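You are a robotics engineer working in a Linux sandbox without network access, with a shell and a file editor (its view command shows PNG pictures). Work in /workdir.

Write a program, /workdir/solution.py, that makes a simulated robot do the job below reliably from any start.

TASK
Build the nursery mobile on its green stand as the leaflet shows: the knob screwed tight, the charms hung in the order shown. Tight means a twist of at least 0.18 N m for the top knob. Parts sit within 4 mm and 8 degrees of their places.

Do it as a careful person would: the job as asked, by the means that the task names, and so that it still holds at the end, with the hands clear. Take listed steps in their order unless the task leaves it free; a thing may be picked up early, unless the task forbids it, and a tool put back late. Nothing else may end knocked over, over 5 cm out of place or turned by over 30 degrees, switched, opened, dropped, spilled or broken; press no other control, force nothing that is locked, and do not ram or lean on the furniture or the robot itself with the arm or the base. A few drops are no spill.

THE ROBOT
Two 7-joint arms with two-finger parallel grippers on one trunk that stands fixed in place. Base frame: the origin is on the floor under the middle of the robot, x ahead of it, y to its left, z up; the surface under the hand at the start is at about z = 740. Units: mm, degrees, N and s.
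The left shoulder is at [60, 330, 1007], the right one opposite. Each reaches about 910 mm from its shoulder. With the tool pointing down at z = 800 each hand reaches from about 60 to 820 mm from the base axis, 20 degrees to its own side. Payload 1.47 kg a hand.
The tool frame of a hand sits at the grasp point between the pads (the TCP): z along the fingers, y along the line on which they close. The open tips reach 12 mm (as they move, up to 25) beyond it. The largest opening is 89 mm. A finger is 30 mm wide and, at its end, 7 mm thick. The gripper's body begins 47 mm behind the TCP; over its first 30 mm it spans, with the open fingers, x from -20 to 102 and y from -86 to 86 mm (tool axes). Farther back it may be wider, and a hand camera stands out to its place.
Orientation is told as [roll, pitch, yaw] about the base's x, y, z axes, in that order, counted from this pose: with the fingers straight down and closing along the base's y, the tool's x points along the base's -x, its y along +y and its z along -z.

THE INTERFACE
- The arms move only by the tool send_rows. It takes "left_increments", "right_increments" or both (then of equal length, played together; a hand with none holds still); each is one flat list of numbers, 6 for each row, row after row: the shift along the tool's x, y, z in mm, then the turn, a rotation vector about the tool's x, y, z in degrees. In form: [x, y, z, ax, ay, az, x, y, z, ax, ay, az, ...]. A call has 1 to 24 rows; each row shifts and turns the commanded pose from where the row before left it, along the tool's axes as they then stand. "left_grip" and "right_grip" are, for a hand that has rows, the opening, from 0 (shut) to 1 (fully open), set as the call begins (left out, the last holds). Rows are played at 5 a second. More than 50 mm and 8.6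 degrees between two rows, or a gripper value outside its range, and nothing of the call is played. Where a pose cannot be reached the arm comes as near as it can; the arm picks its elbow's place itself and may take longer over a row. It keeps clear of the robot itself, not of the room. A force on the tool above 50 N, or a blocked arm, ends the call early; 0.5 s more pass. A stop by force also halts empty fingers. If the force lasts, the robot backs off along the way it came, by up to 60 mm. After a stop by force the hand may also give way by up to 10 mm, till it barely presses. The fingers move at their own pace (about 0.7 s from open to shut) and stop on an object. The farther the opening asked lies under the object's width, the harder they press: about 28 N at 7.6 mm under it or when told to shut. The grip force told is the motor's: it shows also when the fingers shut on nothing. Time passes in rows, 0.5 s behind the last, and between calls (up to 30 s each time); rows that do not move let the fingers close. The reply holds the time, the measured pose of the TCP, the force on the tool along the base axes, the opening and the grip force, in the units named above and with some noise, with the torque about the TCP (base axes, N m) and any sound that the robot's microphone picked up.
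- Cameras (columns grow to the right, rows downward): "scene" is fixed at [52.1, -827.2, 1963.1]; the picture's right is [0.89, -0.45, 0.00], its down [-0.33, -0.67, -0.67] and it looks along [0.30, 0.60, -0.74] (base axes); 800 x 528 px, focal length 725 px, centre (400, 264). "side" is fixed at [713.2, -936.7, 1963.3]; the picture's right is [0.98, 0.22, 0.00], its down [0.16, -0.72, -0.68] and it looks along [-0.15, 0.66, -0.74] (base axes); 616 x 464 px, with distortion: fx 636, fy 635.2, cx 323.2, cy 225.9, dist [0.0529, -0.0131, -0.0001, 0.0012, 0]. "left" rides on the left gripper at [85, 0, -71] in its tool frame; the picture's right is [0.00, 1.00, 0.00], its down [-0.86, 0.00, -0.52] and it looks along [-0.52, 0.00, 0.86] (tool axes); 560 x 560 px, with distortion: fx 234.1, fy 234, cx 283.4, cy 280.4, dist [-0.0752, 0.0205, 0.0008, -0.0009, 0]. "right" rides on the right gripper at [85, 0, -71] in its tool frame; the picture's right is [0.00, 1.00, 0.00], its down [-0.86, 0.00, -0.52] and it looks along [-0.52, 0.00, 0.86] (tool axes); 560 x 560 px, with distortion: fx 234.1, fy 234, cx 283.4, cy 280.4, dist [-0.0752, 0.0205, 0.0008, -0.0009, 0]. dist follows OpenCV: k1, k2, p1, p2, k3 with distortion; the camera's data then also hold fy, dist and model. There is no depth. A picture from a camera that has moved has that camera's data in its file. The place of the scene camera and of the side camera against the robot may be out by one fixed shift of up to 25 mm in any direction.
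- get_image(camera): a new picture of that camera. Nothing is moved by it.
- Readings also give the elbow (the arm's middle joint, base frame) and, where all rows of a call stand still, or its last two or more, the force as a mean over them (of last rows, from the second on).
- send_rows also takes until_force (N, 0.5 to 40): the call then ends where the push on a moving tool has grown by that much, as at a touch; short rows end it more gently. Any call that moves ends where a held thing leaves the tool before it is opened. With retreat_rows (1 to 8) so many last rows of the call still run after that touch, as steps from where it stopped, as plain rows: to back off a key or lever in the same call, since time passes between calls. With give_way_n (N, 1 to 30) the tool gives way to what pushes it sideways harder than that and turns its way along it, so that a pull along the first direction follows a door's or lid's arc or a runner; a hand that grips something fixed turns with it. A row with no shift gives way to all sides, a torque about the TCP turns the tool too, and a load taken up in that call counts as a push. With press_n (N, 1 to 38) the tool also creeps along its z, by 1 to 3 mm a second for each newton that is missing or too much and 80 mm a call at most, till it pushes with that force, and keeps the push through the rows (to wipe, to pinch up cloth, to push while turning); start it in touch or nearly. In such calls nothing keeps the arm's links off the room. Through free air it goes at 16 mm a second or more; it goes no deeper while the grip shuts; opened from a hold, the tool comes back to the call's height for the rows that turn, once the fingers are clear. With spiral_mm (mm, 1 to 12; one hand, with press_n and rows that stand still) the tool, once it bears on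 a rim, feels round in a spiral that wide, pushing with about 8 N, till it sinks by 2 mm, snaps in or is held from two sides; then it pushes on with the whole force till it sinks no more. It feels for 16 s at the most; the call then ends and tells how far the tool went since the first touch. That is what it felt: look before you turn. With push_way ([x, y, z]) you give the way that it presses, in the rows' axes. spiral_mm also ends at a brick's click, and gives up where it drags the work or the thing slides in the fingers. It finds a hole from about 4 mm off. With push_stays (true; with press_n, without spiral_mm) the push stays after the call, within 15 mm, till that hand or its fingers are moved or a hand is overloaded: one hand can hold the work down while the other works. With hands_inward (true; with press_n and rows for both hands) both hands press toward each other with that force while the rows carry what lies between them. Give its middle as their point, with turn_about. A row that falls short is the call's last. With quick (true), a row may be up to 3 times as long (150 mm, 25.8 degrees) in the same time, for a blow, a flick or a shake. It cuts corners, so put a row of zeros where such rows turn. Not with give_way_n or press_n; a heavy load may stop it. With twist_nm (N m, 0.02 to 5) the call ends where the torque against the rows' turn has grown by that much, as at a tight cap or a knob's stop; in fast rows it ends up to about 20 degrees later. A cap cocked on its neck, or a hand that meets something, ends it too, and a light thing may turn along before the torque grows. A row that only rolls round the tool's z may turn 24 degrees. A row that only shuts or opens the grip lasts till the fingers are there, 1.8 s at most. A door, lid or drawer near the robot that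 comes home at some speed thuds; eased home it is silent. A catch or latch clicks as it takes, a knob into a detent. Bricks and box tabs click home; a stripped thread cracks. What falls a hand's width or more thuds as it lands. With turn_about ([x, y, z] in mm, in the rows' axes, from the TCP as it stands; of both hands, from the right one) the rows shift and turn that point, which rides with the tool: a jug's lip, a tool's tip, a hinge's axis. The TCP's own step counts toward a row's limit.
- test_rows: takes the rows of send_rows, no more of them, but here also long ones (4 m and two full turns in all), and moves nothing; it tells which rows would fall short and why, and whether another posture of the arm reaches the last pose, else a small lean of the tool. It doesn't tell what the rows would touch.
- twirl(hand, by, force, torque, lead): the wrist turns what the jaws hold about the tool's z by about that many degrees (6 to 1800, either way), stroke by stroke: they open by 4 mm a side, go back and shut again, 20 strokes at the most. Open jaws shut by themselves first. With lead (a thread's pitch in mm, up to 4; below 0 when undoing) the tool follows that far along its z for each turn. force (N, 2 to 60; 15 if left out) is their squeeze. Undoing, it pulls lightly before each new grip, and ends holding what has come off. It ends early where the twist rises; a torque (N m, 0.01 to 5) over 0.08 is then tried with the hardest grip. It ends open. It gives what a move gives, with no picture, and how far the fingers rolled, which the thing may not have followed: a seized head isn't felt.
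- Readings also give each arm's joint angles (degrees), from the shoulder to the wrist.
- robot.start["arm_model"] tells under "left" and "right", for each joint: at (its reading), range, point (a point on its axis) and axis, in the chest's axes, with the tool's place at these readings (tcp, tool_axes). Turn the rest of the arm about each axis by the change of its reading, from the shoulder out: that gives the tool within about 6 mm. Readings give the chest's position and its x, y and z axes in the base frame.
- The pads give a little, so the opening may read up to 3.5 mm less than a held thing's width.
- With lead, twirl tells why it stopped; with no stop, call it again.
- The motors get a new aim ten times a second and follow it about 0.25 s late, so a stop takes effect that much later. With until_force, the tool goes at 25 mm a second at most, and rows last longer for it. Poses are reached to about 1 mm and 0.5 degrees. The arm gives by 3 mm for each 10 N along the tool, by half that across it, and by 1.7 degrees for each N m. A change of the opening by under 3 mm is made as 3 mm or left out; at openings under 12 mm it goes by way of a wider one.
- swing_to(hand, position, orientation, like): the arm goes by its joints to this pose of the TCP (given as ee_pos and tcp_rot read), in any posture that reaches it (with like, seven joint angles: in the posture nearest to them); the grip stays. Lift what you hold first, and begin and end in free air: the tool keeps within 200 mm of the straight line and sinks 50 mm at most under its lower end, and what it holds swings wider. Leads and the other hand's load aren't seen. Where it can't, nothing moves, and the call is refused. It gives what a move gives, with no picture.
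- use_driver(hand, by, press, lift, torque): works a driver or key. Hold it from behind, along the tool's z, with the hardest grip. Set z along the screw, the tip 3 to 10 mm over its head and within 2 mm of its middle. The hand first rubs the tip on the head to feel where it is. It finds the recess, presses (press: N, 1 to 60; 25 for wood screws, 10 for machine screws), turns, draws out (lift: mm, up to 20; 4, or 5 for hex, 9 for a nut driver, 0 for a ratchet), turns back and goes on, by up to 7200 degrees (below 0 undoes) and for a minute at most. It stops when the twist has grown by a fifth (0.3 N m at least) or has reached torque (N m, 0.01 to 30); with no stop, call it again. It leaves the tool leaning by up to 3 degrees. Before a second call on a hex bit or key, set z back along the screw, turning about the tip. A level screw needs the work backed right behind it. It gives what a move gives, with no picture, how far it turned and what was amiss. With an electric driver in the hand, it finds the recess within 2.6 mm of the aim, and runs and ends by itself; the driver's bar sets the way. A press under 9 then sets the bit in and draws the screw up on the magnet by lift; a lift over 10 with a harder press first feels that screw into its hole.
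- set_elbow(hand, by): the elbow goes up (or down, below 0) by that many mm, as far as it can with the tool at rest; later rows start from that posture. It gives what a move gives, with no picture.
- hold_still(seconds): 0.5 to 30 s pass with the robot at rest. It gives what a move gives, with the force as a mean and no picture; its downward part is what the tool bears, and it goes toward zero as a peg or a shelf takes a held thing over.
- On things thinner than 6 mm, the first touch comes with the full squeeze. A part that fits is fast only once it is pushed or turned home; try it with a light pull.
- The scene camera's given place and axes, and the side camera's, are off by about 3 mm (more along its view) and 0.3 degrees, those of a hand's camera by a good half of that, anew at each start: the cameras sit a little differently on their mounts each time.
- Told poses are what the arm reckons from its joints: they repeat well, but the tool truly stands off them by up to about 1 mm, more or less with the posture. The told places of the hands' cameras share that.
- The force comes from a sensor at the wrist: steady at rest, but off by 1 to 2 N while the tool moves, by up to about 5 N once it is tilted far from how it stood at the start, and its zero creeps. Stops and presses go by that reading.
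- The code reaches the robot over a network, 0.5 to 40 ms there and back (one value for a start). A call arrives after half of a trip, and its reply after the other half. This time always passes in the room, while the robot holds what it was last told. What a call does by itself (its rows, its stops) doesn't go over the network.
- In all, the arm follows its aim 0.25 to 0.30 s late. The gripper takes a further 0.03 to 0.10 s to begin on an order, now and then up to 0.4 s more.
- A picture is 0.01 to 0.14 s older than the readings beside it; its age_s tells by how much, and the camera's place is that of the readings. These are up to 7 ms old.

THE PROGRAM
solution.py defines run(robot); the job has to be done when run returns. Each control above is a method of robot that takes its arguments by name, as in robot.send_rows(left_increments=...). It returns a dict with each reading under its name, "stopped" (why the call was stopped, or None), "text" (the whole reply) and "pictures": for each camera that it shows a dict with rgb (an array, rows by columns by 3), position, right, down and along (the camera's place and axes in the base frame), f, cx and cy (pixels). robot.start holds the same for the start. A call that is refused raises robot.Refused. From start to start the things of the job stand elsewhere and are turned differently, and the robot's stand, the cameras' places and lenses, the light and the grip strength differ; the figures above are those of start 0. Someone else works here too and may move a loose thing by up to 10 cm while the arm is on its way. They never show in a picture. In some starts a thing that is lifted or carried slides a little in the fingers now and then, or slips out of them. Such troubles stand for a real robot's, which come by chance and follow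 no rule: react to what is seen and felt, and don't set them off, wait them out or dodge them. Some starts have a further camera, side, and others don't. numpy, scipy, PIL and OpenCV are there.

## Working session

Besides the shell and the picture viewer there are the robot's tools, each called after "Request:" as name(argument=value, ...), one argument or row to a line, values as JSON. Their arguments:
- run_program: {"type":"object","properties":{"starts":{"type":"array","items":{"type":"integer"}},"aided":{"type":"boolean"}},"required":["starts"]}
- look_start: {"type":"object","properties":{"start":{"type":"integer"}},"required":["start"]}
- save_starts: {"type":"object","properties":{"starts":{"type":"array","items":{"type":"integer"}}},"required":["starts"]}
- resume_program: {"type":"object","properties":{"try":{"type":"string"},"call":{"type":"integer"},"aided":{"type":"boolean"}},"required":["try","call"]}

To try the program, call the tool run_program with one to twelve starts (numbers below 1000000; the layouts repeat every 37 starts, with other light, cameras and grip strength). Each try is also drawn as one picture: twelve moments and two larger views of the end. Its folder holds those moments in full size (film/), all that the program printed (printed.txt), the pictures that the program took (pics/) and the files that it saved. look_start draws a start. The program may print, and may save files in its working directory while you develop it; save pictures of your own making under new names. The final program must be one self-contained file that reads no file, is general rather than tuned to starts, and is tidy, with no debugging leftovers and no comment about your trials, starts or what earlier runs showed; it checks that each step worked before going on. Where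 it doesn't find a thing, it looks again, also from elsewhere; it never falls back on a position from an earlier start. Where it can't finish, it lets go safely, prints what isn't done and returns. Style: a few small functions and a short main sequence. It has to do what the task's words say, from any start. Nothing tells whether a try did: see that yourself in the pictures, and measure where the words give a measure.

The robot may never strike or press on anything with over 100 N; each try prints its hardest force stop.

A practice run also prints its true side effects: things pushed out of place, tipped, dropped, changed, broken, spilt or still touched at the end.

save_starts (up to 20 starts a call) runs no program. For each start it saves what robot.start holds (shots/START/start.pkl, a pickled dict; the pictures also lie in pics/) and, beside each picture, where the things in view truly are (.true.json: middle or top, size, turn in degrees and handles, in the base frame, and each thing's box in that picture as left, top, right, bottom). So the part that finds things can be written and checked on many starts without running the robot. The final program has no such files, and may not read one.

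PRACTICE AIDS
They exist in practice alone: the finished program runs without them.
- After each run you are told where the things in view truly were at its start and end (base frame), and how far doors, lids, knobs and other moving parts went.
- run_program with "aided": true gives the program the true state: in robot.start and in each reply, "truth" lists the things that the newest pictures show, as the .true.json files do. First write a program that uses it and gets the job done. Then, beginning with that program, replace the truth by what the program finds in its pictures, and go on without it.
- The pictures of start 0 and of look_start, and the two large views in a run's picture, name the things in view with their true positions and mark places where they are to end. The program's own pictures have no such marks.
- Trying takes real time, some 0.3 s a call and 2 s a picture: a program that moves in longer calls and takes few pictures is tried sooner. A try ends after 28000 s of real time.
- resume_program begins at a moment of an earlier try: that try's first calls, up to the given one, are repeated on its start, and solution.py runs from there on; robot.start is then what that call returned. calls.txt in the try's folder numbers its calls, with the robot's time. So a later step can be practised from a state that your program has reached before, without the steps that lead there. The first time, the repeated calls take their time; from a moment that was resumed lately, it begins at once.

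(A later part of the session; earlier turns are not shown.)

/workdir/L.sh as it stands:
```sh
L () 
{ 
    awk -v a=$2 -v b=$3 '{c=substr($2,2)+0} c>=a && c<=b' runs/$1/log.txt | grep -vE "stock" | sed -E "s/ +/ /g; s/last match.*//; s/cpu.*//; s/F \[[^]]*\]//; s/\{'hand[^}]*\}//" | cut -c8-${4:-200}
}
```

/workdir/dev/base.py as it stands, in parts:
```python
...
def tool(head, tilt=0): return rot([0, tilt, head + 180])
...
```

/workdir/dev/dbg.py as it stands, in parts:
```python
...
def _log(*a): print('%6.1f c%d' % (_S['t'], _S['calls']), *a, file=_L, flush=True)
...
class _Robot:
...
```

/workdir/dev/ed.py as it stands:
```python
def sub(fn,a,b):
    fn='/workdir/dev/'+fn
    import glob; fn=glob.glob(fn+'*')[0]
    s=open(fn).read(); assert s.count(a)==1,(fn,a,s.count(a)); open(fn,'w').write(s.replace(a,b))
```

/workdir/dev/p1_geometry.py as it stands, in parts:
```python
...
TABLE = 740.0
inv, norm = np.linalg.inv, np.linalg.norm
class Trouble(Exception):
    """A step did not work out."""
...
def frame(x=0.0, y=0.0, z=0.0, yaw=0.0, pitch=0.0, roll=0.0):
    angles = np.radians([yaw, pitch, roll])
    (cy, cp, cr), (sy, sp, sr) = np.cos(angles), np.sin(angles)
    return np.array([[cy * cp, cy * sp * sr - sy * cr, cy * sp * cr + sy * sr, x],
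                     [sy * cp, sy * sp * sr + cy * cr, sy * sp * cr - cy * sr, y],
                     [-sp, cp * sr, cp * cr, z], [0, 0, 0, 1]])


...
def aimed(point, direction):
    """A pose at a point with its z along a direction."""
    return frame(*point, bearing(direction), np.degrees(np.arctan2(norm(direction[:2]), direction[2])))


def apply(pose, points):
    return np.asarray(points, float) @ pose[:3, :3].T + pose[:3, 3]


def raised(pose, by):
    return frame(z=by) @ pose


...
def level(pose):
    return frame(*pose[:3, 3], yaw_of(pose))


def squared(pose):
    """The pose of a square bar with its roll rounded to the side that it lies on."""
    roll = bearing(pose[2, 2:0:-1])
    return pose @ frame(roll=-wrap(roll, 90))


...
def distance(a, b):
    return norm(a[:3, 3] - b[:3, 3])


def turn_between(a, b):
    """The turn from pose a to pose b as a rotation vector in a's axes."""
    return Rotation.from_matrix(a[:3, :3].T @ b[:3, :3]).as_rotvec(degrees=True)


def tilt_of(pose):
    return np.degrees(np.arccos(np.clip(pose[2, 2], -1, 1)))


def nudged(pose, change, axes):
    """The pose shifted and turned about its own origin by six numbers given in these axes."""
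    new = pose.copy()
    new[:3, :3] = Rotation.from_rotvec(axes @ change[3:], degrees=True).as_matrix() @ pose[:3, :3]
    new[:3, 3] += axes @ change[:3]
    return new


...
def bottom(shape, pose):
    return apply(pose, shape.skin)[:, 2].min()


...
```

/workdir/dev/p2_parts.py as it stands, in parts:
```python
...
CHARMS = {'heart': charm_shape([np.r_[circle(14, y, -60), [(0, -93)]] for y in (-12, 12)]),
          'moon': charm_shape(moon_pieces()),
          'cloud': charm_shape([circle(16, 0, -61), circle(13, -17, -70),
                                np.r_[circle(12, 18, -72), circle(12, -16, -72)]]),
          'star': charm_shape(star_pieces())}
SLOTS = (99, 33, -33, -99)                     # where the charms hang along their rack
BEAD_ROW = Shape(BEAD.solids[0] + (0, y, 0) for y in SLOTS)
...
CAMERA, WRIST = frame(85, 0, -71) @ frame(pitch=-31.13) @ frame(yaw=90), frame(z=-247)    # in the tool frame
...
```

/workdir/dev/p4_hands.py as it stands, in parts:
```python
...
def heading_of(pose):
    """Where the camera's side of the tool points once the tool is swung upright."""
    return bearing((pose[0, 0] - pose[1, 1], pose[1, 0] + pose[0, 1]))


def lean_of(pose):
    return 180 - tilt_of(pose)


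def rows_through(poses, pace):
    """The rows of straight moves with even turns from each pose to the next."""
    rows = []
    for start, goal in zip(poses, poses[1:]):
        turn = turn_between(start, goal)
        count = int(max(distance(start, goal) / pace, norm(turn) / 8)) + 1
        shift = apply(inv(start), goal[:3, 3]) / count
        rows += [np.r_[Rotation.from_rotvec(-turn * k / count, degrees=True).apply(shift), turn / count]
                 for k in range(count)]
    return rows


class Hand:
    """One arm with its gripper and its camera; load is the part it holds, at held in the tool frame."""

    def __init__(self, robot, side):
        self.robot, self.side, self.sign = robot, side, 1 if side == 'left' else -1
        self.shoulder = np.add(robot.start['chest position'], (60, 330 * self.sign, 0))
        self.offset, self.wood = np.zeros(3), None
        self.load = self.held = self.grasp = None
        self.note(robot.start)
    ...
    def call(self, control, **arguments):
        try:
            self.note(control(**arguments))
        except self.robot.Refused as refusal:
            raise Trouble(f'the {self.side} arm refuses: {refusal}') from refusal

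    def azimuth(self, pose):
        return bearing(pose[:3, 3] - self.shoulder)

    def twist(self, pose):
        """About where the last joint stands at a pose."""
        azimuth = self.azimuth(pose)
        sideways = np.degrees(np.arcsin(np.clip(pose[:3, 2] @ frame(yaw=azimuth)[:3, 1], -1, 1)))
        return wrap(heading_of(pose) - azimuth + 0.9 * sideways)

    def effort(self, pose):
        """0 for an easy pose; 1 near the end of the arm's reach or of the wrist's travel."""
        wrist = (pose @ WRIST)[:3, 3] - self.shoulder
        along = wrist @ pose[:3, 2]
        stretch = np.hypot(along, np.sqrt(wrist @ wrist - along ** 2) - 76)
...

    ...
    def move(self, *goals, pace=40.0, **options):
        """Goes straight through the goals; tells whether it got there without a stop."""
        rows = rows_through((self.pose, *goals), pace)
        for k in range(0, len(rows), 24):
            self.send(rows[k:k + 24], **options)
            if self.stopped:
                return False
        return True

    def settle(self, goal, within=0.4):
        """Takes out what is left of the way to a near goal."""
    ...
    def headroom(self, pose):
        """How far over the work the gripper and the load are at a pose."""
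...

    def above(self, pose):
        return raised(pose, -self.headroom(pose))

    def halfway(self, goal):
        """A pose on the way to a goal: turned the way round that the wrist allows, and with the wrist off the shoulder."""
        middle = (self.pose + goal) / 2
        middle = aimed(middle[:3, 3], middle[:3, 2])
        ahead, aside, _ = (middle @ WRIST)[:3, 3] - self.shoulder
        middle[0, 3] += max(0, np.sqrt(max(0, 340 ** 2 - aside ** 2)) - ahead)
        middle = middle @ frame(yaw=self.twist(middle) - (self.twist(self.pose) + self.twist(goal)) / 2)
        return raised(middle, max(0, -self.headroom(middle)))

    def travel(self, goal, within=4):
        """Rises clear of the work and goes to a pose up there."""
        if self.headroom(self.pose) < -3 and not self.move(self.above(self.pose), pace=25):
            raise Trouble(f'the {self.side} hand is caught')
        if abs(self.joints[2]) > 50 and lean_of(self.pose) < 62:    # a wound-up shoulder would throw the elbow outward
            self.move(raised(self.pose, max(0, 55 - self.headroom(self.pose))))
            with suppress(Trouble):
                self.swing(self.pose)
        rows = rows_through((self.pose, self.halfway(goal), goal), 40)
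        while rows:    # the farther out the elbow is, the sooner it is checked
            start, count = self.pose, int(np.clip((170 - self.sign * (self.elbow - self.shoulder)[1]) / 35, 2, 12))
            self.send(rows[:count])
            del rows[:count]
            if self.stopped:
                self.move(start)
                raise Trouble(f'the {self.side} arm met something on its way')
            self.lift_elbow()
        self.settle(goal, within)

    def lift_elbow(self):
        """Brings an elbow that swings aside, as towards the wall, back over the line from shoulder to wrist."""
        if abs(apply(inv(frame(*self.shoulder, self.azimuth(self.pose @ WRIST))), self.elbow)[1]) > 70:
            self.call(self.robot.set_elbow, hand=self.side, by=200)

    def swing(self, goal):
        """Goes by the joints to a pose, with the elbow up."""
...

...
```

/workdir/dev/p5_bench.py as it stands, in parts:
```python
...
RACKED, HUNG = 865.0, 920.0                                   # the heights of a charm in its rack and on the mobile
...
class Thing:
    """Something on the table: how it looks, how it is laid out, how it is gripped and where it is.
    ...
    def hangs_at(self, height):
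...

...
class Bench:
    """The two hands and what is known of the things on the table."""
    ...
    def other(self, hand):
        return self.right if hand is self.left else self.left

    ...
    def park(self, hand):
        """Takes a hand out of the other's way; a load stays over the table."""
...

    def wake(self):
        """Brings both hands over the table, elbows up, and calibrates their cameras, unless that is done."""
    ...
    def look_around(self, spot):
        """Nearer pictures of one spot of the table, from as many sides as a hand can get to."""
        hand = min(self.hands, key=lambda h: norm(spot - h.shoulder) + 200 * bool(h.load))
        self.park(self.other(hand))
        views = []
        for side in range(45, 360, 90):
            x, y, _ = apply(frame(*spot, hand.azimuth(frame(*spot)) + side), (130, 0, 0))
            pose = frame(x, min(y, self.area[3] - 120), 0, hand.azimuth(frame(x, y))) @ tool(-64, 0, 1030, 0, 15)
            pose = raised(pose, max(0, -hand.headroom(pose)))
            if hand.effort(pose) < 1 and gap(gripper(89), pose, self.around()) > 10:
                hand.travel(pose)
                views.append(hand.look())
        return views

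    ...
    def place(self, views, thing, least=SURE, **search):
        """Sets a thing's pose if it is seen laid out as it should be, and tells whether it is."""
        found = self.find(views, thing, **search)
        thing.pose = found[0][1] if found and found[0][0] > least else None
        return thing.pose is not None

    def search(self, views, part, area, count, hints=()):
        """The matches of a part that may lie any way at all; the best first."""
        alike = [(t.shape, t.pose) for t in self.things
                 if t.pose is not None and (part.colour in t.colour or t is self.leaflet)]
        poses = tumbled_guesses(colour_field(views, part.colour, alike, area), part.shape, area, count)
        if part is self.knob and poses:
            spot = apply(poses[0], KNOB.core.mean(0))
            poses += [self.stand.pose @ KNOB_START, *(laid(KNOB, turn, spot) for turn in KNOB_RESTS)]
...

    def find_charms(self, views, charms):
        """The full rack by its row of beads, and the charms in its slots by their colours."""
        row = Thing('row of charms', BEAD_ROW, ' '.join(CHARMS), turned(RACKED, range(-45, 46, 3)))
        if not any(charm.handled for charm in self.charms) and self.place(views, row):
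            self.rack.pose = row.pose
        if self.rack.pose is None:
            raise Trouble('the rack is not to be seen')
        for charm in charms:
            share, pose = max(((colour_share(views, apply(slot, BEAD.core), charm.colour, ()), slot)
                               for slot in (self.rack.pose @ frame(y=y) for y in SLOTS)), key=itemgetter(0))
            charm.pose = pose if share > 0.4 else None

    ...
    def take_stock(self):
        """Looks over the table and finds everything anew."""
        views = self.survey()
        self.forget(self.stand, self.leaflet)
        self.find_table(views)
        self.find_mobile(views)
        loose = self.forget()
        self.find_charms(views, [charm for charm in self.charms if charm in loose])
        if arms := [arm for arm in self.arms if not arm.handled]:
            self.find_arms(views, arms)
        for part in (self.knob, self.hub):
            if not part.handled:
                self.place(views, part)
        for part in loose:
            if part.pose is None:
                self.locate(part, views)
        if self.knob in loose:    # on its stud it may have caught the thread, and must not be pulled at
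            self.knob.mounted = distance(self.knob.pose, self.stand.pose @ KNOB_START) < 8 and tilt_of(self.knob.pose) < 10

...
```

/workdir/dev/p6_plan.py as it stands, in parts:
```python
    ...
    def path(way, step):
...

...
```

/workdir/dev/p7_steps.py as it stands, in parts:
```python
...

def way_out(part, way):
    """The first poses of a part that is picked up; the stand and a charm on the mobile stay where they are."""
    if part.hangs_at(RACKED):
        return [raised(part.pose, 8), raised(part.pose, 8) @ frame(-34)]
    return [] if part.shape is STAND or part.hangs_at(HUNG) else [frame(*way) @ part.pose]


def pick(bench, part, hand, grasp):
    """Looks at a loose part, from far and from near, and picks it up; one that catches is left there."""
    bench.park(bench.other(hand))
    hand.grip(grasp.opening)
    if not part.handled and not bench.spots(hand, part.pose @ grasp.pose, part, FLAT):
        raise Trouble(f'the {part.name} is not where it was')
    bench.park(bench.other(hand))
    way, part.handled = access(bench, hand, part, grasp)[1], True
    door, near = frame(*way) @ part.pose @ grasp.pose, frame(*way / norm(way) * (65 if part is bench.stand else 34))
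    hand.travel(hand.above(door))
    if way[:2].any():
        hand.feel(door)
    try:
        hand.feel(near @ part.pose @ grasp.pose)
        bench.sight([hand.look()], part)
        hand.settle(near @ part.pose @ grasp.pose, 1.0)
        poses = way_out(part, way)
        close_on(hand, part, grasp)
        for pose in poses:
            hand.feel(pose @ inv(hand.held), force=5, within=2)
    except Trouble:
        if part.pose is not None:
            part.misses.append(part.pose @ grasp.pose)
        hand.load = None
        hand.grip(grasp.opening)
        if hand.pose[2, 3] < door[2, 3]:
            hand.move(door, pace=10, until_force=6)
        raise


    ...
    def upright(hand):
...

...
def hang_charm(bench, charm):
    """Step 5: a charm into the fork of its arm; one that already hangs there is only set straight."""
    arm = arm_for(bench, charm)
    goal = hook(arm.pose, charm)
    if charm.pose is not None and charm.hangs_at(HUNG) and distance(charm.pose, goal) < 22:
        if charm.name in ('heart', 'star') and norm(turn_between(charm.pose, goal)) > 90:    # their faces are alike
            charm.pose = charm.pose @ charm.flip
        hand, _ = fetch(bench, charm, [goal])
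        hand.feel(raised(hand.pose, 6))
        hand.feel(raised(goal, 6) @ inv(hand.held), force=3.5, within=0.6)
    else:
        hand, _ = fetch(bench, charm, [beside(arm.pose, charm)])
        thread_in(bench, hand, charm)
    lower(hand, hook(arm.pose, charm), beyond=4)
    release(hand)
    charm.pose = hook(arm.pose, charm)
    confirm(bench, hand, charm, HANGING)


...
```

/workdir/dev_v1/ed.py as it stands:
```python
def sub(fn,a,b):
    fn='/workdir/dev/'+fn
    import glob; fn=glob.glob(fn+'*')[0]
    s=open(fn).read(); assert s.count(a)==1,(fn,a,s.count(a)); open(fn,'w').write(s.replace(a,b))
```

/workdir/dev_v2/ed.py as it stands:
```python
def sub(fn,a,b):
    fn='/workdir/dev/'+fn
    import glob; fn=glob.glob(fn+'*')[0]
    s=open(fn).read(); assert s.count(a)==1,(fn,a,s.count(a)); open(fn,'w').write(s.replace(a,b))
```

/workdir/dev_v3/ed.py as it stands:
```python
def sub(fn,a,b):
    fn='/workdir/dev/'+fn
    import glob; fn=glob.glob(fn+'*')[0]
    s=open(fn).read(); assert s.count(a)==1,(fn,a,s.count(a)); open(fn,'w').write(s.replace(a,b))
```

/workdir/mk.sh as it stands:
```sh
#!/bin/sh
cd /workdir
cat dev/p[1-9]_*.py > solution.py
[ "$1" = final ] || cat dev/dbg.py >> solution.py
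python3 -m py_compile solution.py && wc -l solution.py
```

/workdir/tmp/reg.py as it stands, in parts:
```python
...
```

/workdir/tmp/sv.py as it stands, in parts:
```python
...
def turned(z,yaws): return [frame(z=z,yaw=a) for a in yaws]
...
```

```bash
cd /workdir; grep -h " GO " runs/030_*/log.txt | sed -E 's/.*GO //; s/ +/ /g' | cut -c1-420
```

```text
near (40,-22,-46,153,16,-11,-34) E(32,-15,-53,146,-59,-13,33) (25,-12,-54,149,-69,-22,39)
down (15,31,-42,151,-39,-63,22) (25,-12,-53,150,-66,-21,35)
far (45,-39,-64,146,-75,7,36) S(25,-27,-29,151,39,-2,-54) (34,-24,-24,152,39,-6,-52) (46,-17,-24,148,39,-9,-49) (72,-8,-39,141,36,-9,-45) (176,-9,-133,129,23,-11,-30) (175,-10,-131,129,22,-12,-30) (175,-56,-93,98,75,-47,-116) (175,-56,-93,98,75,-47,-116) (175,-56,-93,98,74,-47,-115) (175,-56,-93,98,74,-47,-115) the right hand cannot reach it
here upright S(43,28,1,69,0,67,0)
home (29,-10,-9,114,-3,61,2) (21,-18,-18,119,-7,63,5)
near (20,-24,-25,140,-9,27,-2) (40,-25,-55,158,-6,-14,-20) E(24,-12,-53,148,-69,-22,38)
down (14,31,-41,151,-38,-62,22) (23,-11,-53,148,-71,-22,41)
far (16,-13,-43,132,-114,-22,88) S(25,-27,-29,151,40,-2,-54) (32,-24,-22,152,40,-5,-52) (46,-18,-24,149,39,-8,-50) (71,-9,-37,141,38,-9,-47) (176,-8,-133,130,24,-11,-31) (176,-10,-131,129,24,-12,-31) (175,-58,-90,98,73,-49,-117) (175,-58,-91,98,73,-49,-116) (175,-58,-91,98,73,-49,-116) (175,-58,-91,98,73,-49,-116) the right hand cannot reach it
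park (175,-57,-90,96,76,-49,-119) S(22,16,21,119,-4,-9,-3) (-38,-14,59,123,43,38,-31) (-51,-12,48,110,20,69,-18) (-54,3,46,92,-2,85,-8)
here upright S(-10,-9,0,118,0,56,0)
home (-5,-17,4,119,1,63,0)
near (20,-22,-25,152,29,1,-41) (47,-29,-52,156,31,-14,-52) E(35,-18,-61,151,-57,-16,24)
down (23,36,-51,150,-40,-67,29) (34,-18,-59,153,-50,-17,18)
far (37,-32,-57,149,-57,0,22) S(24,-27,-29,151,40,-2,-55) (34,-24,-24,152,40,-6,-52) (48,-17,-25,148,39,-9,-50) (75,-9,-41,142,36,-10,-46) (176,-9,-133,130,23,-11,-31) (176,-10,-132,129,24,-12,-32) (176,-10,-132,129,25,-11,-32) (176,-10,-132,129,26,-12,-34) (175,-61,-88,97,72,-52,-119) (175,-60,-89,97,73,-50,-118) the right hand cannot reach it
up (175,-59,-88,96,75,-50,-120)
here upright S(43,28,0,69,0,66,0)
home (29,-10,-9,113,-3,61,2) (19,-18,-16,119,-6,63,5)
near (21,-24,-29,147,-8,13,-7) (40,-25,-55,157,-6,-13,-21) E(26,-12,-55,149,-69,-21,37)
down (16,31,-43,151,-39,-63,23) (24,-12,-54,149,-68,-22,38)
far (16,-13,-44,133,-113,-22,87) S(25,-27,-30,152,39,-2,-54) (34,-24,-25,153,39,-6,-51) (47,-17,-25,149,38,-8,-49) (73,-9,-40,141,35,-9,-45) (176,-9,-133,130,24,-11,-31) (176,-10,-131,129,26,-12,-33) (175,-61,-88,98,72,-52,-118) (175,-58,-91,98,73,-49,-116) (175,-58,-91,98,73,-49,-116) (175,-58,-91,98,73,-49,-116) the right hand cannot reach it
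park (175,-58,-89,96,75,-50,-119) S(22,17,22,119,0,-10,-8) (-20,-10,44,124,34,35,-25) (-32,-9,31,110,15,68,-14) (-36,2,26,92,-1,85,-9)
up (-28,21,33,41,-13,119,-4)
here upright S(-10,-10,0,118,0,56,0)
home (-5,-17,4,119,1,63,-1)
```

```bash
cd /workdir; python3 - <<'E'
import sys,re; sys.path.insert(0,'dev')
from ed import sub
s=open('dev/p4_hands.py').read()
a=s.index('def rows_through'); b=s.index('class Hand:')
s=s[:a]+'''def row_between(start, goal):
    return np.r_[apply(inv(start), goal[:3, 3]), turn_between(start, goal)]


def steps(poses, pace):
    """The poses, a row apart, along straight moves with even turns from each of these to the next."""
    way = []
    for start, goal in zip(poses, poses[1:]):
        row = row_between(start, goal)
        count = int(max(norm(row[:3]) / pace, norm(row[3:]) / 8)) + 1
        way += [nudged(start, row * (k + 1) / count, start[:3, :3]) for k in range(count)]
    return way


'''+s[b:]
a=s.index('    def halfway'); b=s.index('    def lift_elbow')
s=s[:a]+'''    def halfway(self, goal):
        """A pose on the way to a goal: more upright, with the wrist off the shoulder and turned the way round it allows."""
        middle = (self.pose + goal) / 2
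        middle = aimed(middle[:3, 3], middle[:3, 2] - (0, 0, distance(self.pose, goal) / 700))
        ahead, aside, _ = (middle @ WRIST)[:3, 3] - self.shoulder
        middle[0, 3] += max(0, np.sqrt(max(0, 340 ** 2 - aside ** 2)) - ahead)
        return self.cleared(middle @ frame(yaw=self.twist(middle) - (self.twist(self.pose) + self.twist(goal)) / 2))

    def travel(self, goal, within=4):
        """Rises clear of the work and goes to a pose up there, minding the arm's posture on the way."""
        if self.headroom(self.pose) < -3 and not self.move(self.above(self.pose), pace=25):
            raise Trouble(f'the {self.side} hand is caught')
        way = steps((self.pose, self.halfway(goal), goal), 38)
        while way:
            self.unwind()
            start, count = self.pose, int(np.clip((170 - self.sign * (self.elbow - self.shoulder)[1]) / 35, 2, 8))
            if not self.move(*way[:count]):
                self.move(start)
                raise Trouble(f'the {self.side} arm met something on its way')
            del way[:count]
            self.lift_elbow()
        self.settle(goal, within)

    def unwind(self):
        """Swings a wound-up shoulder or wrist back, with the tool as it is or else upright."""
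        for pose in (self.pose, tool(*self.pose[:3, 3], self.azimuth(self.pose), 15)):
            if abs(self.joints[2]) > 65 or abs(self.joints[4]) > 135:
                self.move(self.cleared(self.pose, 55))
                with suppress(Trouble):
                    return self.swing(self.cleared(pose, 55))

'''+s[b:]
open('dev/p4_hands.py','w').write(s)
sub('p4','''        rows = rows_through((self.pose, *goals), pace)
''','''        way = steps((self.pose, *goals), pace)
        rows = list(map(row_between, [self.pose, *way], way))
''')
sub('p4','''        return raised(pose, -self.headroom(pose))
''','''        return raised(pose, -self.headroom(pose))

    def cleared(self, pose, room=0.0):
        """The pose, raised if it has less than that headroom."""
        return raised(pose, max(0, room - self.headroom(pose)))
''')
sub('p5','''            pose = frame(x, min(y, self.area[3] - 120), 0, hand.azimuth(frame(x, y))) @ tool(-64, 0, 1030, 0, 15)
            pose = raised(pose, max(0, -hand.headroom(pose)))
''','''            pose = hand.cleared(frame(x, min(y, self.area[3] - 120), 0, hand.azimuth(frame(x, y))) @ tool(-64, 0, 1030, 0, 15))
''')
E
grep -n "hand.move(.*+ \|goal + \|hand.pose +" dev/p7_steps.py | cut -c1-150
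cat > dev/x_elbow.py <<'E'

def run(robot):
    r=_Robot(robot); b=Bench(r); b.wake()
    rng=np.random.default_rng(int(abs(robot.start['left_ee_pos'][0])*10))
    tr=[]
    for h in b.hands:
        b.park(b.other(h)); s=h.sign
        def spy(control,call=h.call,h=h,**k):
            try: call(control,**k)
            except Trouble: tr.append('REFUSED'); raise
            tag='S' if 'like' in k else 'E' if 'by' in k else ''
            tr.append('%s(%d,%d,%d,%d,%d|%d)'%(tag,*h.joints[:3],*h.joints[4:6],h.elbow[1]))
        h.call=spy
        def rand():
            while True:
                p=h.above(tool(rng.uniform(400,800),s*rng.uniform(-330,450),0,rng.uniform(-180,180) if rng.random()<.5 else rng.uniform(-50,50),rng.choice([0,20,40,55,55,65])))
                if h.effort(p)<1 and (p@WRIST)[1,3]<430: return p
        seq=[tool(x,s*y,z,s*a,l) for x,y,z,a,l in [(377,-170,989,-9,55),(400,250,1000,-110,55),(330,450,1100,0,0),(427,-232,991,9,55),(555,30,1085,-70,55),(537,409,989,-5.6,55),(540,-160,997,-50,55)]]+[rand() for _ in range(45)]
        for p in seq:
            tr.clear(); _S['elbow']=0
            try: h.travel(p)
            except Trouble as t: tr.append(str(t))
            _log('GO',h.side,p[:2,3].round(),'h%d l%d'%(heading_of(p),lean_of(p)),'max %d'%_S['elbow'],*tr)
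E
./mkx.sh elbow
```

```text
20:    hand.feel(goal + (hand.pose - goal) * 15 / distance(hand.pose, goal), within=0.6)
195:        passed = [goal + share * (start - goal) for share in np.linspace(0, 1, 12)]
197:        hand.move(raised(hand.pose, lift + 5), pace=8)
380:                    if not hand.move(hand.above(hand.pose), pace=10, until_force=6 + 10 * (hand.load is bench.stand)):
```

Request:
run_program(
  starts=[52,55],
  aided=true,
)

```text
start 52: the program ran to its end; ended at 538 s after 337 calls; force stops 0; side effects: none; picture: runs/031_start52/film.png
truly, at the start (base frame, mm): mobile stand middle [699.0, 125.0, 835.0], turned -108.0 degrees; mobile hub middle [591.0, 295.0, 751.0], turned -155.0 degrees; mobile arm middle [740.0, 548.0, 766.0], turned -20.0 degrees; mobile arm middle [723.0, 501.0, 766.0], turned -20.0 degrees; mobile arm middle [706.0, 453.0, 766.0], turned -20.0 degrees; mobile arm middle [689.0, 406.0, 766.0], turned -20.0 degrees; star charm middle [527.0, -166.0, 828.0], turned -72.0 degrees; cloud charm middle [486.0, -40.0, 832.0], turned -72.0 degrees; moon charm middle [547.0, -228.0, 827.0], turned -72.0 degrees; heart charm middle [507.0, -103.0, 827.0], turned -72.0 degrees; top knob middle [523.0, 68.0, 756.0], turned 40.0 degrees; charm stand middle [507.0, -137.0, 804.0], turned -162.0 degrees
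truly, at the end (base frame, mm): mobile stand middle [699.0, 125.0, 835.0], turned -108.0 degrees; mobile hub middle [591.0, 295.0, 751.0], turned -155.0 degrees; mobile arm middle [740.0, 548.0, 766.0], turned -20.0 degrees; mobile arm middle [723.0, 501.0, 766.0], turned -20.0 degrees; mobile arm middle [706.0, 453.0, 766.0], turned -20.0 degrees; mobile arm middle [689.0, 406.0, 766.0], turned -20.0 degrees; star charm middle [527.0, -166.0, 828.0], turned -72.0 degrees; cloud charm middle [486.0, -40.0, 832.0], turned -72.0 degrees; moon charm middle [547.0, -228.0, 827.0], turned -72.0 degrees; heart charm middle [507.0, -103.0, 827.0], turned -72.0 degrees; top knob middle [523.0, 68.0, 756.0], turned 40.0 degrees; charm stand middle [507.0, -137.0, 804.0], turned -162.0 degrees

start 55: the program ran to its end; ended at 609 s after 373 calls; force stops 0; side effects: none; picture: runs/031_start55/film.png
truly, at the start (base frame, mm): mobile stand middle [745.0, 198.0, 835.0], turned 162.0 degrees; mobile hub middle [757.0, 635.0, 751.0], turned -17.0 degrees; mobile arm middle [729.0, 509.0, 766.0], turned -2.0 degrees; mobile arm middle [727.0, 459.0, 766.0], turned -2.0 degrees; mobile arm middle [725.0, 409.0, 766.0], turned -2.0 degrees; mobile arm middle [723.0, 359.0, 766.0], turned -2.0 degrees; star charm middle [607.0, -241.0, 828.0], turned -69.0 degrees; cloud charm middle [560.0, -118.0, 832.0], turned -69.0 degrees; moon charm middle [631.0, -302.0, 827.0], turned -69.0 degrees; heart charm middle [584.0, -179.0, 827.0], turned -69.0 degrees; top knob middle [543.0, 147.0, 756.0], turned -114.0 degrees; charm stand middle [586.0, -214.0, 804.0], turned -159.0 degrees
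truly, at the end (base frame, mm): mobile stand middle [745.0, 198.0, 835.0], turned 162.0 degrees; mobile hub middle [757.0, 635.0, 751.0], turned -17.0 degrees; mobile arm middle [729.0, 509.0, 766.0], turned -2.0 degrees; mobile arm middle [727.0, 459.0, 766.0], turned -2.0 degrees; mobile arm middle [725.0, 409.0, 766.0], turned -2.0 degrees; mobile arm middle [723.0, 359.0, 766.0], turned -2.0 degrees; star charm middle [607.0, -241.0, 828.0], turned -69.0 degrees; cloud charm middle [560.0, -118.0, 832.0], turned -69.0 degrees; moon charm middle [631.0, -302.0, 827.0], turned -69.0 degrees; heart charm middle [584.0, -179.0, 827.0], turned -69.0 degrees; top knob middle [543.0, 147.0, 756.0], turned -114.0 degrees; charm stand middle [586.0, -214.0, 804.0], turned -159.0 degrees; end knob middle [560.0, -626.0, 761.0], turned 28.0 degrees; ribbon rod middle [675.0, -659.0, 766.0], turned 90.0 degrees; knob rest middle [560.0, -660.0, 747.0], turned -90.0 degrees; ribbon rod middle [745.0, -659.0, 766.0], turned 90.0 degrees
```

```bash
cd /workdir; for d in runs/031_*; do echo $d swings $(grep -c swing_to $d/log.txt); grep -h " GO " $d/log.txt | awk '{for(i=1;i<NF;i++) if($i=="max" && $(i+1)>440 || $i ~ /REFUSED|met|cannot/) {print; break}}' | sed -E 's/.*GO //; s/ +/ /g' | cut -c1-330; done; . ./L.sh; L 029_start75 855 925 | head -16; L 029_start69 725 880 | head -24
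```

```text
runs/031_start52 swings 10
left [453. 257.] h26 l40 max 442 (64,-19,-24,-45,51|386) (55,-30,-25,-58,53|433) (51,-33,-26,-63,52|442)
runs/031_start55 swings 11
left [461. 435.] h6 l19 max 448 (59,-30,-42,-55,57|448) E(35,-23,-21,-43,48|389) (36,-35,-42,-40,46|442) E(-1,-26,-7,-9,37|334) (0,-25,-16,-6,39|346)
c879 plan star [ 496.5 -234.4 865. 25.5 -0. 0. ] right proper lean 15 twist 16 
c884 refit #130 star score 0.19 [ 495.6 -233.7 865. 25.5 -0. 0. ] d [-0.5 1. 0. 0. -0. 0. ]
c884 TROUBLE #130 ('the star is not where it should be',) ['fetch', 'take', 'pick', 'sight'] 
c909 swing_to left [ 619.1 70.9 1088.8]  w 34.5 J [ 14 1 15 114 -51 28 66] 
c916 set_elbow left  [ 330.2 448.3 1100.8]  w 34.5 J [-12 -35 -8 126 -4 89 -18] 
c916 plan star [ 496.5 -234.4 865. 25.5 -0. 0. ] right proper lean 35 twist 20 
c922 refit #137 star score 0.38 [ 500.1 -240.4 865. 25.5 -0. 0. ] d [ 0.6 -7. 0. 0. -0. 0. ]
c922 TROUBLE #137 ('the star is not where it should be',) ['fetch', 'take', 'pick', 'sight'] 
c725 refit #115 star score 0.97 [ 658.9 -346. 865.3 160.8 0. -0. ] d [-0. -0.2 0. -0. 0. -0. ]
c732 grip right w 16.0 of 16 at [ 655.8 -345.8 896.1 -0.3 -20. 180. ] exact
c734 LAYDOWN star [ 530. -275. 830.5 -109.2 0. -0. ]
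c741 send_rows right {'until_force': 3.5} [ 530. -278.1 896.8]  w 16.0 J [ -11 6 10 123 24 54 -106] stopped in row 10 (right hand): the force on the tool changed by as much as was asked; the
c741 lower 35.6
c751 set_elbow right  [ 368.1 -217. 1030.2]  w 27.0 J [ 12 -43 6 147 6 61 -5] 
c758 search star 4 views 0.54 [ 531. -277. 865.]
c758 TROUBLE #119 ('the star is not to be seen',) ['hang_charm', 'fetch', 'fetch', 'locate'] 
c785 search star 6 views 0.71 [ 533. -278. 863.] 0.29 [ 525. -320. 760.]
c798 search star 4 views 0.55 [ 530. -277. 865.]
c810 search star 4 views 0.51 [ 530. -277. 865.]
c837 search star 6 views 0.70 [ 533. -278. 863.] 0.30 [ 522. -318. 759.]
c850 search star 4 views 0.54 [ 530. -277. 866.] 0.05 [ 520. -317. 760.]
c861 search star 4 views 0.57 [ 531. -277. 865.] 0.07 [ 520. -318. 758.]
c861 LOCATE #147 star [ 530.6 -276.9 864.6 71.5 0. 0. ]
c861 plan star [ 530.6 -276.9 864.6 71.5 0. 0. ] right proper lean 15 twist 78 
c867 refit #148 star score 1.00 [ 530.1 -277.5 864.6 71.5 -0. -0. ] d [-0.7 0.3 -0. 0. -0. -0. ]
c871 grip right w 16.0 of 16 at [ 528.8 -281.4 897.1 71.9 -15. -179.8] exact
c876 SOUND ['heard: thud, thud']
c877 SOUND ['heard: thud, thud']
c877 TROUBLE #148 ('FIXTURE star at [ 520. -306. 1088.]',) ['build', 'hang_charms', 'hang_charm', 'fetch'] 
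```

```bash
cd /workdir; . ./L.sh; L 029_start69 446 724 170 | grep -E "LOCATE|search|plan|TROUBLE|stopped" | grep -v "force on the tool changed" | head -20; L 029_start69 505 517 200; L 029_start78 520 568 170 | grep -E "LOCATE|refit|plan|TROUBLE" | head; L 029_start75 480 501 170 | grep -E "LOCATE|refit|plan|TROUBLE"
```

```text
c446 send_rows right {} [ 564. -148. 1090.]  w 0.0 J [ 4 1 19 100 -8 67 33] stopped in row 5 (right hand): the held thing left the tool; the commanded pose is now 
c446 TROUBLE #71 ('the heart has slipped out of the fingers',) ['thread_in', 'look_at', 'travel', 'send'] 
c473 search heart 6 views 0.70 [657. -79. 754.]
c485 search heart 4 views 0.86 [656. -82. 752.] 0.50 [ 641. -119. 837.]
c485 LOCATE #81 heart [ 655.9 -81.7 751.6 -24.9 1.4 -104.6]
c485 plan heart [ 655.9 -81.7 751.6 -24.9 1.4 -104.6] right PINCH lean 15 twist -129 
c516 TROUBLE #84 ('the left hand met something at the heart',) ['fetch', 'fetch', 'hand_over', 'close_on'] 
c548 search star 6 views 0.69 [ 659. -308. 824.] 0.67 [ 663. -404. 752.]
c559 search star 4 views 0.88 [ 659. -346. 865.] 0.17 [ 660. -348. 810.]
c559 LOCATE #94 star [ 658.8 -346.2 865.3 160.8 0. 0. ]
c581 search heart 4 views 0.83 [ 436. -254. 752.]
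c581 LOCATE #98 heart [ 435.8 -254. 751.6 -112. -1.6 103.9]
c581 plan heart [ 435.8 -254. 751.6 -112. -1.6 103.9] right PINCH lean 0 twist -31 
c642 plan moon [ 636.6 -407.7 865. -19.2 -0. 0. ] right proper lean 15 twist -14 
c684 plan cloud [ 701.6 -220.6 865. -19.2 -0. 0. ] right proper lean 25 twist -40 
c720 plan star [ 658.8 -346.2 865.3 160.8 0. 0. ] right PINCH lean 20 twist 2 
c511 refit #84 heart score 0.73 [ 562.9 -8.1 1060.3 -15.8 1.6 -50.1] d [ 0.4 0.3 0.1 -1.1 -0.4 -0. ]
c516 send_rows left {'until_force': 4.5} [ 556.6 28.7 1088.9]  w 38.0 J [ 20 -5 4 121 70 36 -24] stopped in row 4 (left hand): the force on the tool changed by as much as was asked (hand 
c516 TROUBLE #84 ('the left hand met something at the heart',) ['fetch', 'fetch', 'hand_over', 'close_on'] 
c522 refit #88 heart score 0.58 [ 465.4 32.8 751.7 -158.2 -1.5 104.5] d [ 0.4 -0.4 -1.3 -0.1 0.4 0. ]
c561 LOCATE #92 heart [ 526.7 268.4 751.6 -67.5 -1. -104.5]
c561 plan heart [ 526.7 268.4 751.6 -67.5 -1. -104.5] left PINCH lean 0 twist 31 
c567 refit #93 heart score 0.50 [ 525.9 268.5 751.6 -66.8 -1. -104.5] d [-0.4 0.2 -0.7 -0.2 -0.7 0. ]
c567 TROUBLE #93 ('the heart is not where it should be',) ['fetch', 'take', 'pick', 'sight'] 
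c493 LOCATE #79 moon [ 473.5 -262.2 761.3 25.3 2. -98.3]
c493 plan moon [ 473.5 -262.2 761.3 25.3 2. -98.3] right PINCH lean 20 twist 32 
c500 refit #80 moon score 0.50 [ 469.2 -264.7 761.3 28.2 6. -98.3] d [-5. 0.2 -0.4 3.5 -3.4 -0.3]
c500 TROUBLE #80 ('the moon is not where it should be',) ['fetch', 'take', 'pick', 'sight'] 
```

```bash
cd /workdir; python3 - <<'E'
import sys,re; sys.path.insert(0,'dev')
from ed import sub
sub('p5','''    def find_charms(self, views, charms):
        """The full rack by its row of beads, and the charms in its slots by their colours."""
        row = Thing('row of charms', BEAD_ROW, ' '.join(CHARMS), turned(RACKED, range(-45, 46, 3)))
        if not any(charm.handled for charm in self.charms) and self.place(views, row):
''','''    def find_charms(self, views, charms):
        """The full rack by its row of beads, and the charms in its slots by their colours."""
        row = Thing('row of charms', BEAD_ROW, ' '.join(CHARMS), turned(RACKED, range(-45, 46, 3)))
        if len(charms) == len(SLOTS) and self.place(views, row):
''')
sub('p5',"self.find_charms(views, [charm for charm in self.charms if charm in loose])","self.find_charms(views, [charm for charm in self.charms if not charm.handled])")
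sub('p5','''                pose = found[0][1]
                if part is self.hub and tilt_of(pose) > 90:    # its sockets go right through
                    pose = pose @ part.flip
                pose = squared(pose) if part in self.arms else level(pose) if tilt_of(pose) < 6 else pose
                sunk = TABLE - bottom(part.shape, pose)
                part.pose = raised(pose, sunk) if sunk > -3 else pose
                part.last_seen = part.middle()
                return
        raise Trouble(f'the {part.name} is not to be seen')
''','''                return self.bring_to_rest(part, found[0][1])
        raise Trouble(f'the {part.name} is not to be seen')

    def bring_to_rest(self, part, pose):
        """Gives a part the likeliest pose that looks like the one found."""
        pose = squared(pose) if part in self.arms else level(pose) if tilt_of(pose) < 6 else pose
        sunk = TABLE - bottom(part.shape, pose)
        part.pose = raised(pose, sunk) if sunk > -3 else pose
        upturned = part is self.hub and tilt_of(pose) > 90    # its sockets go right through
        if upturned or part.hangs_at(RACKED) and norm(turn_between(pose, self.rack.pose)) > 90:
            part.pose = part.pose @ part.flip
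        part.last_seen = part.middle()
''')
sub('p7','''def way_out(part, way):
    """The first poses of a part that is picked up; the stand and a charm on the mobile stay where they are."""
    if part.hangs_at(RACKED):
        return [raised(part.pose, 8), raised(part.pose, 8) @ frame(-34)]
''','''def way_out(bench, part, way):
    """The first poses of a part that is picked up; the stand and a charm on the mobile stay where they are."""
    if part.hangs_at(RACKED):
        depth = 34 + apply(inv(bench.rack.pose), part.pose[:3, 3])[0].clip(0, 8)
        return [raised(part.pose, 8), frame(*bench.rack.pose[:3, 0] * -depth) @ raised(part.pose, 8)]
''')
sub('p7',"poses = way_out(part, way)","poses = way_out(bench, part, way)")
sub('p7','''    if charm.pose is not None and charm.hangs_at(HUNG) and distance(charm.pose, goal) < 22:
        if charm.name in ('heart', 'star') and norm(turn_between(charm.pose, goal)) > 90:    # their faces are alike
            charm.pose = charm.pose @ charm.flip
''','''    if charm.pose is not None and charm.name in ('heart', 'star'):    # their two faces are alike
        charm.pose = min(charm.pose, charm.pose @ charm.flip, key=lambda pose: norm(turn_between(pose, goal)))
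    if charm.pose is not None and charm.hangs_at(HUNG) and distance(charm.pose, goal) < 22:
''')
E
python3 tmp/reg.py 2>&1 | tail -4 | cut -c1-200; ./mk.sh; cat > lg2.sh <<'E'
#!/bin/bash
for d in $(ls -d /workdir/runs/$1_start* | sort -V); do echo "== $(basename $d) $(grep -hE 'cpu .* s,' $d/log.txt | cut -d' ' -f3-)"; grep -hE "EXC|Error|OPENINGS|line [0-9]|blocked|refuses" $d/log.txt | sed -E "s/ +/ /g" | cut -c1-200 | head -4; done
E
chmod +x lg2.sh
```

```text
start0 ok; start1 ok; start2 ok; start3 ok; start4 ok; start5 ok; start6 ok; start7 ok; start10 ok; start11 ok; start12 ok; start14 ok; start15 ok; start16 ok; start17 ok; start18 ok; start19 ok; star
1743 solution.py
```

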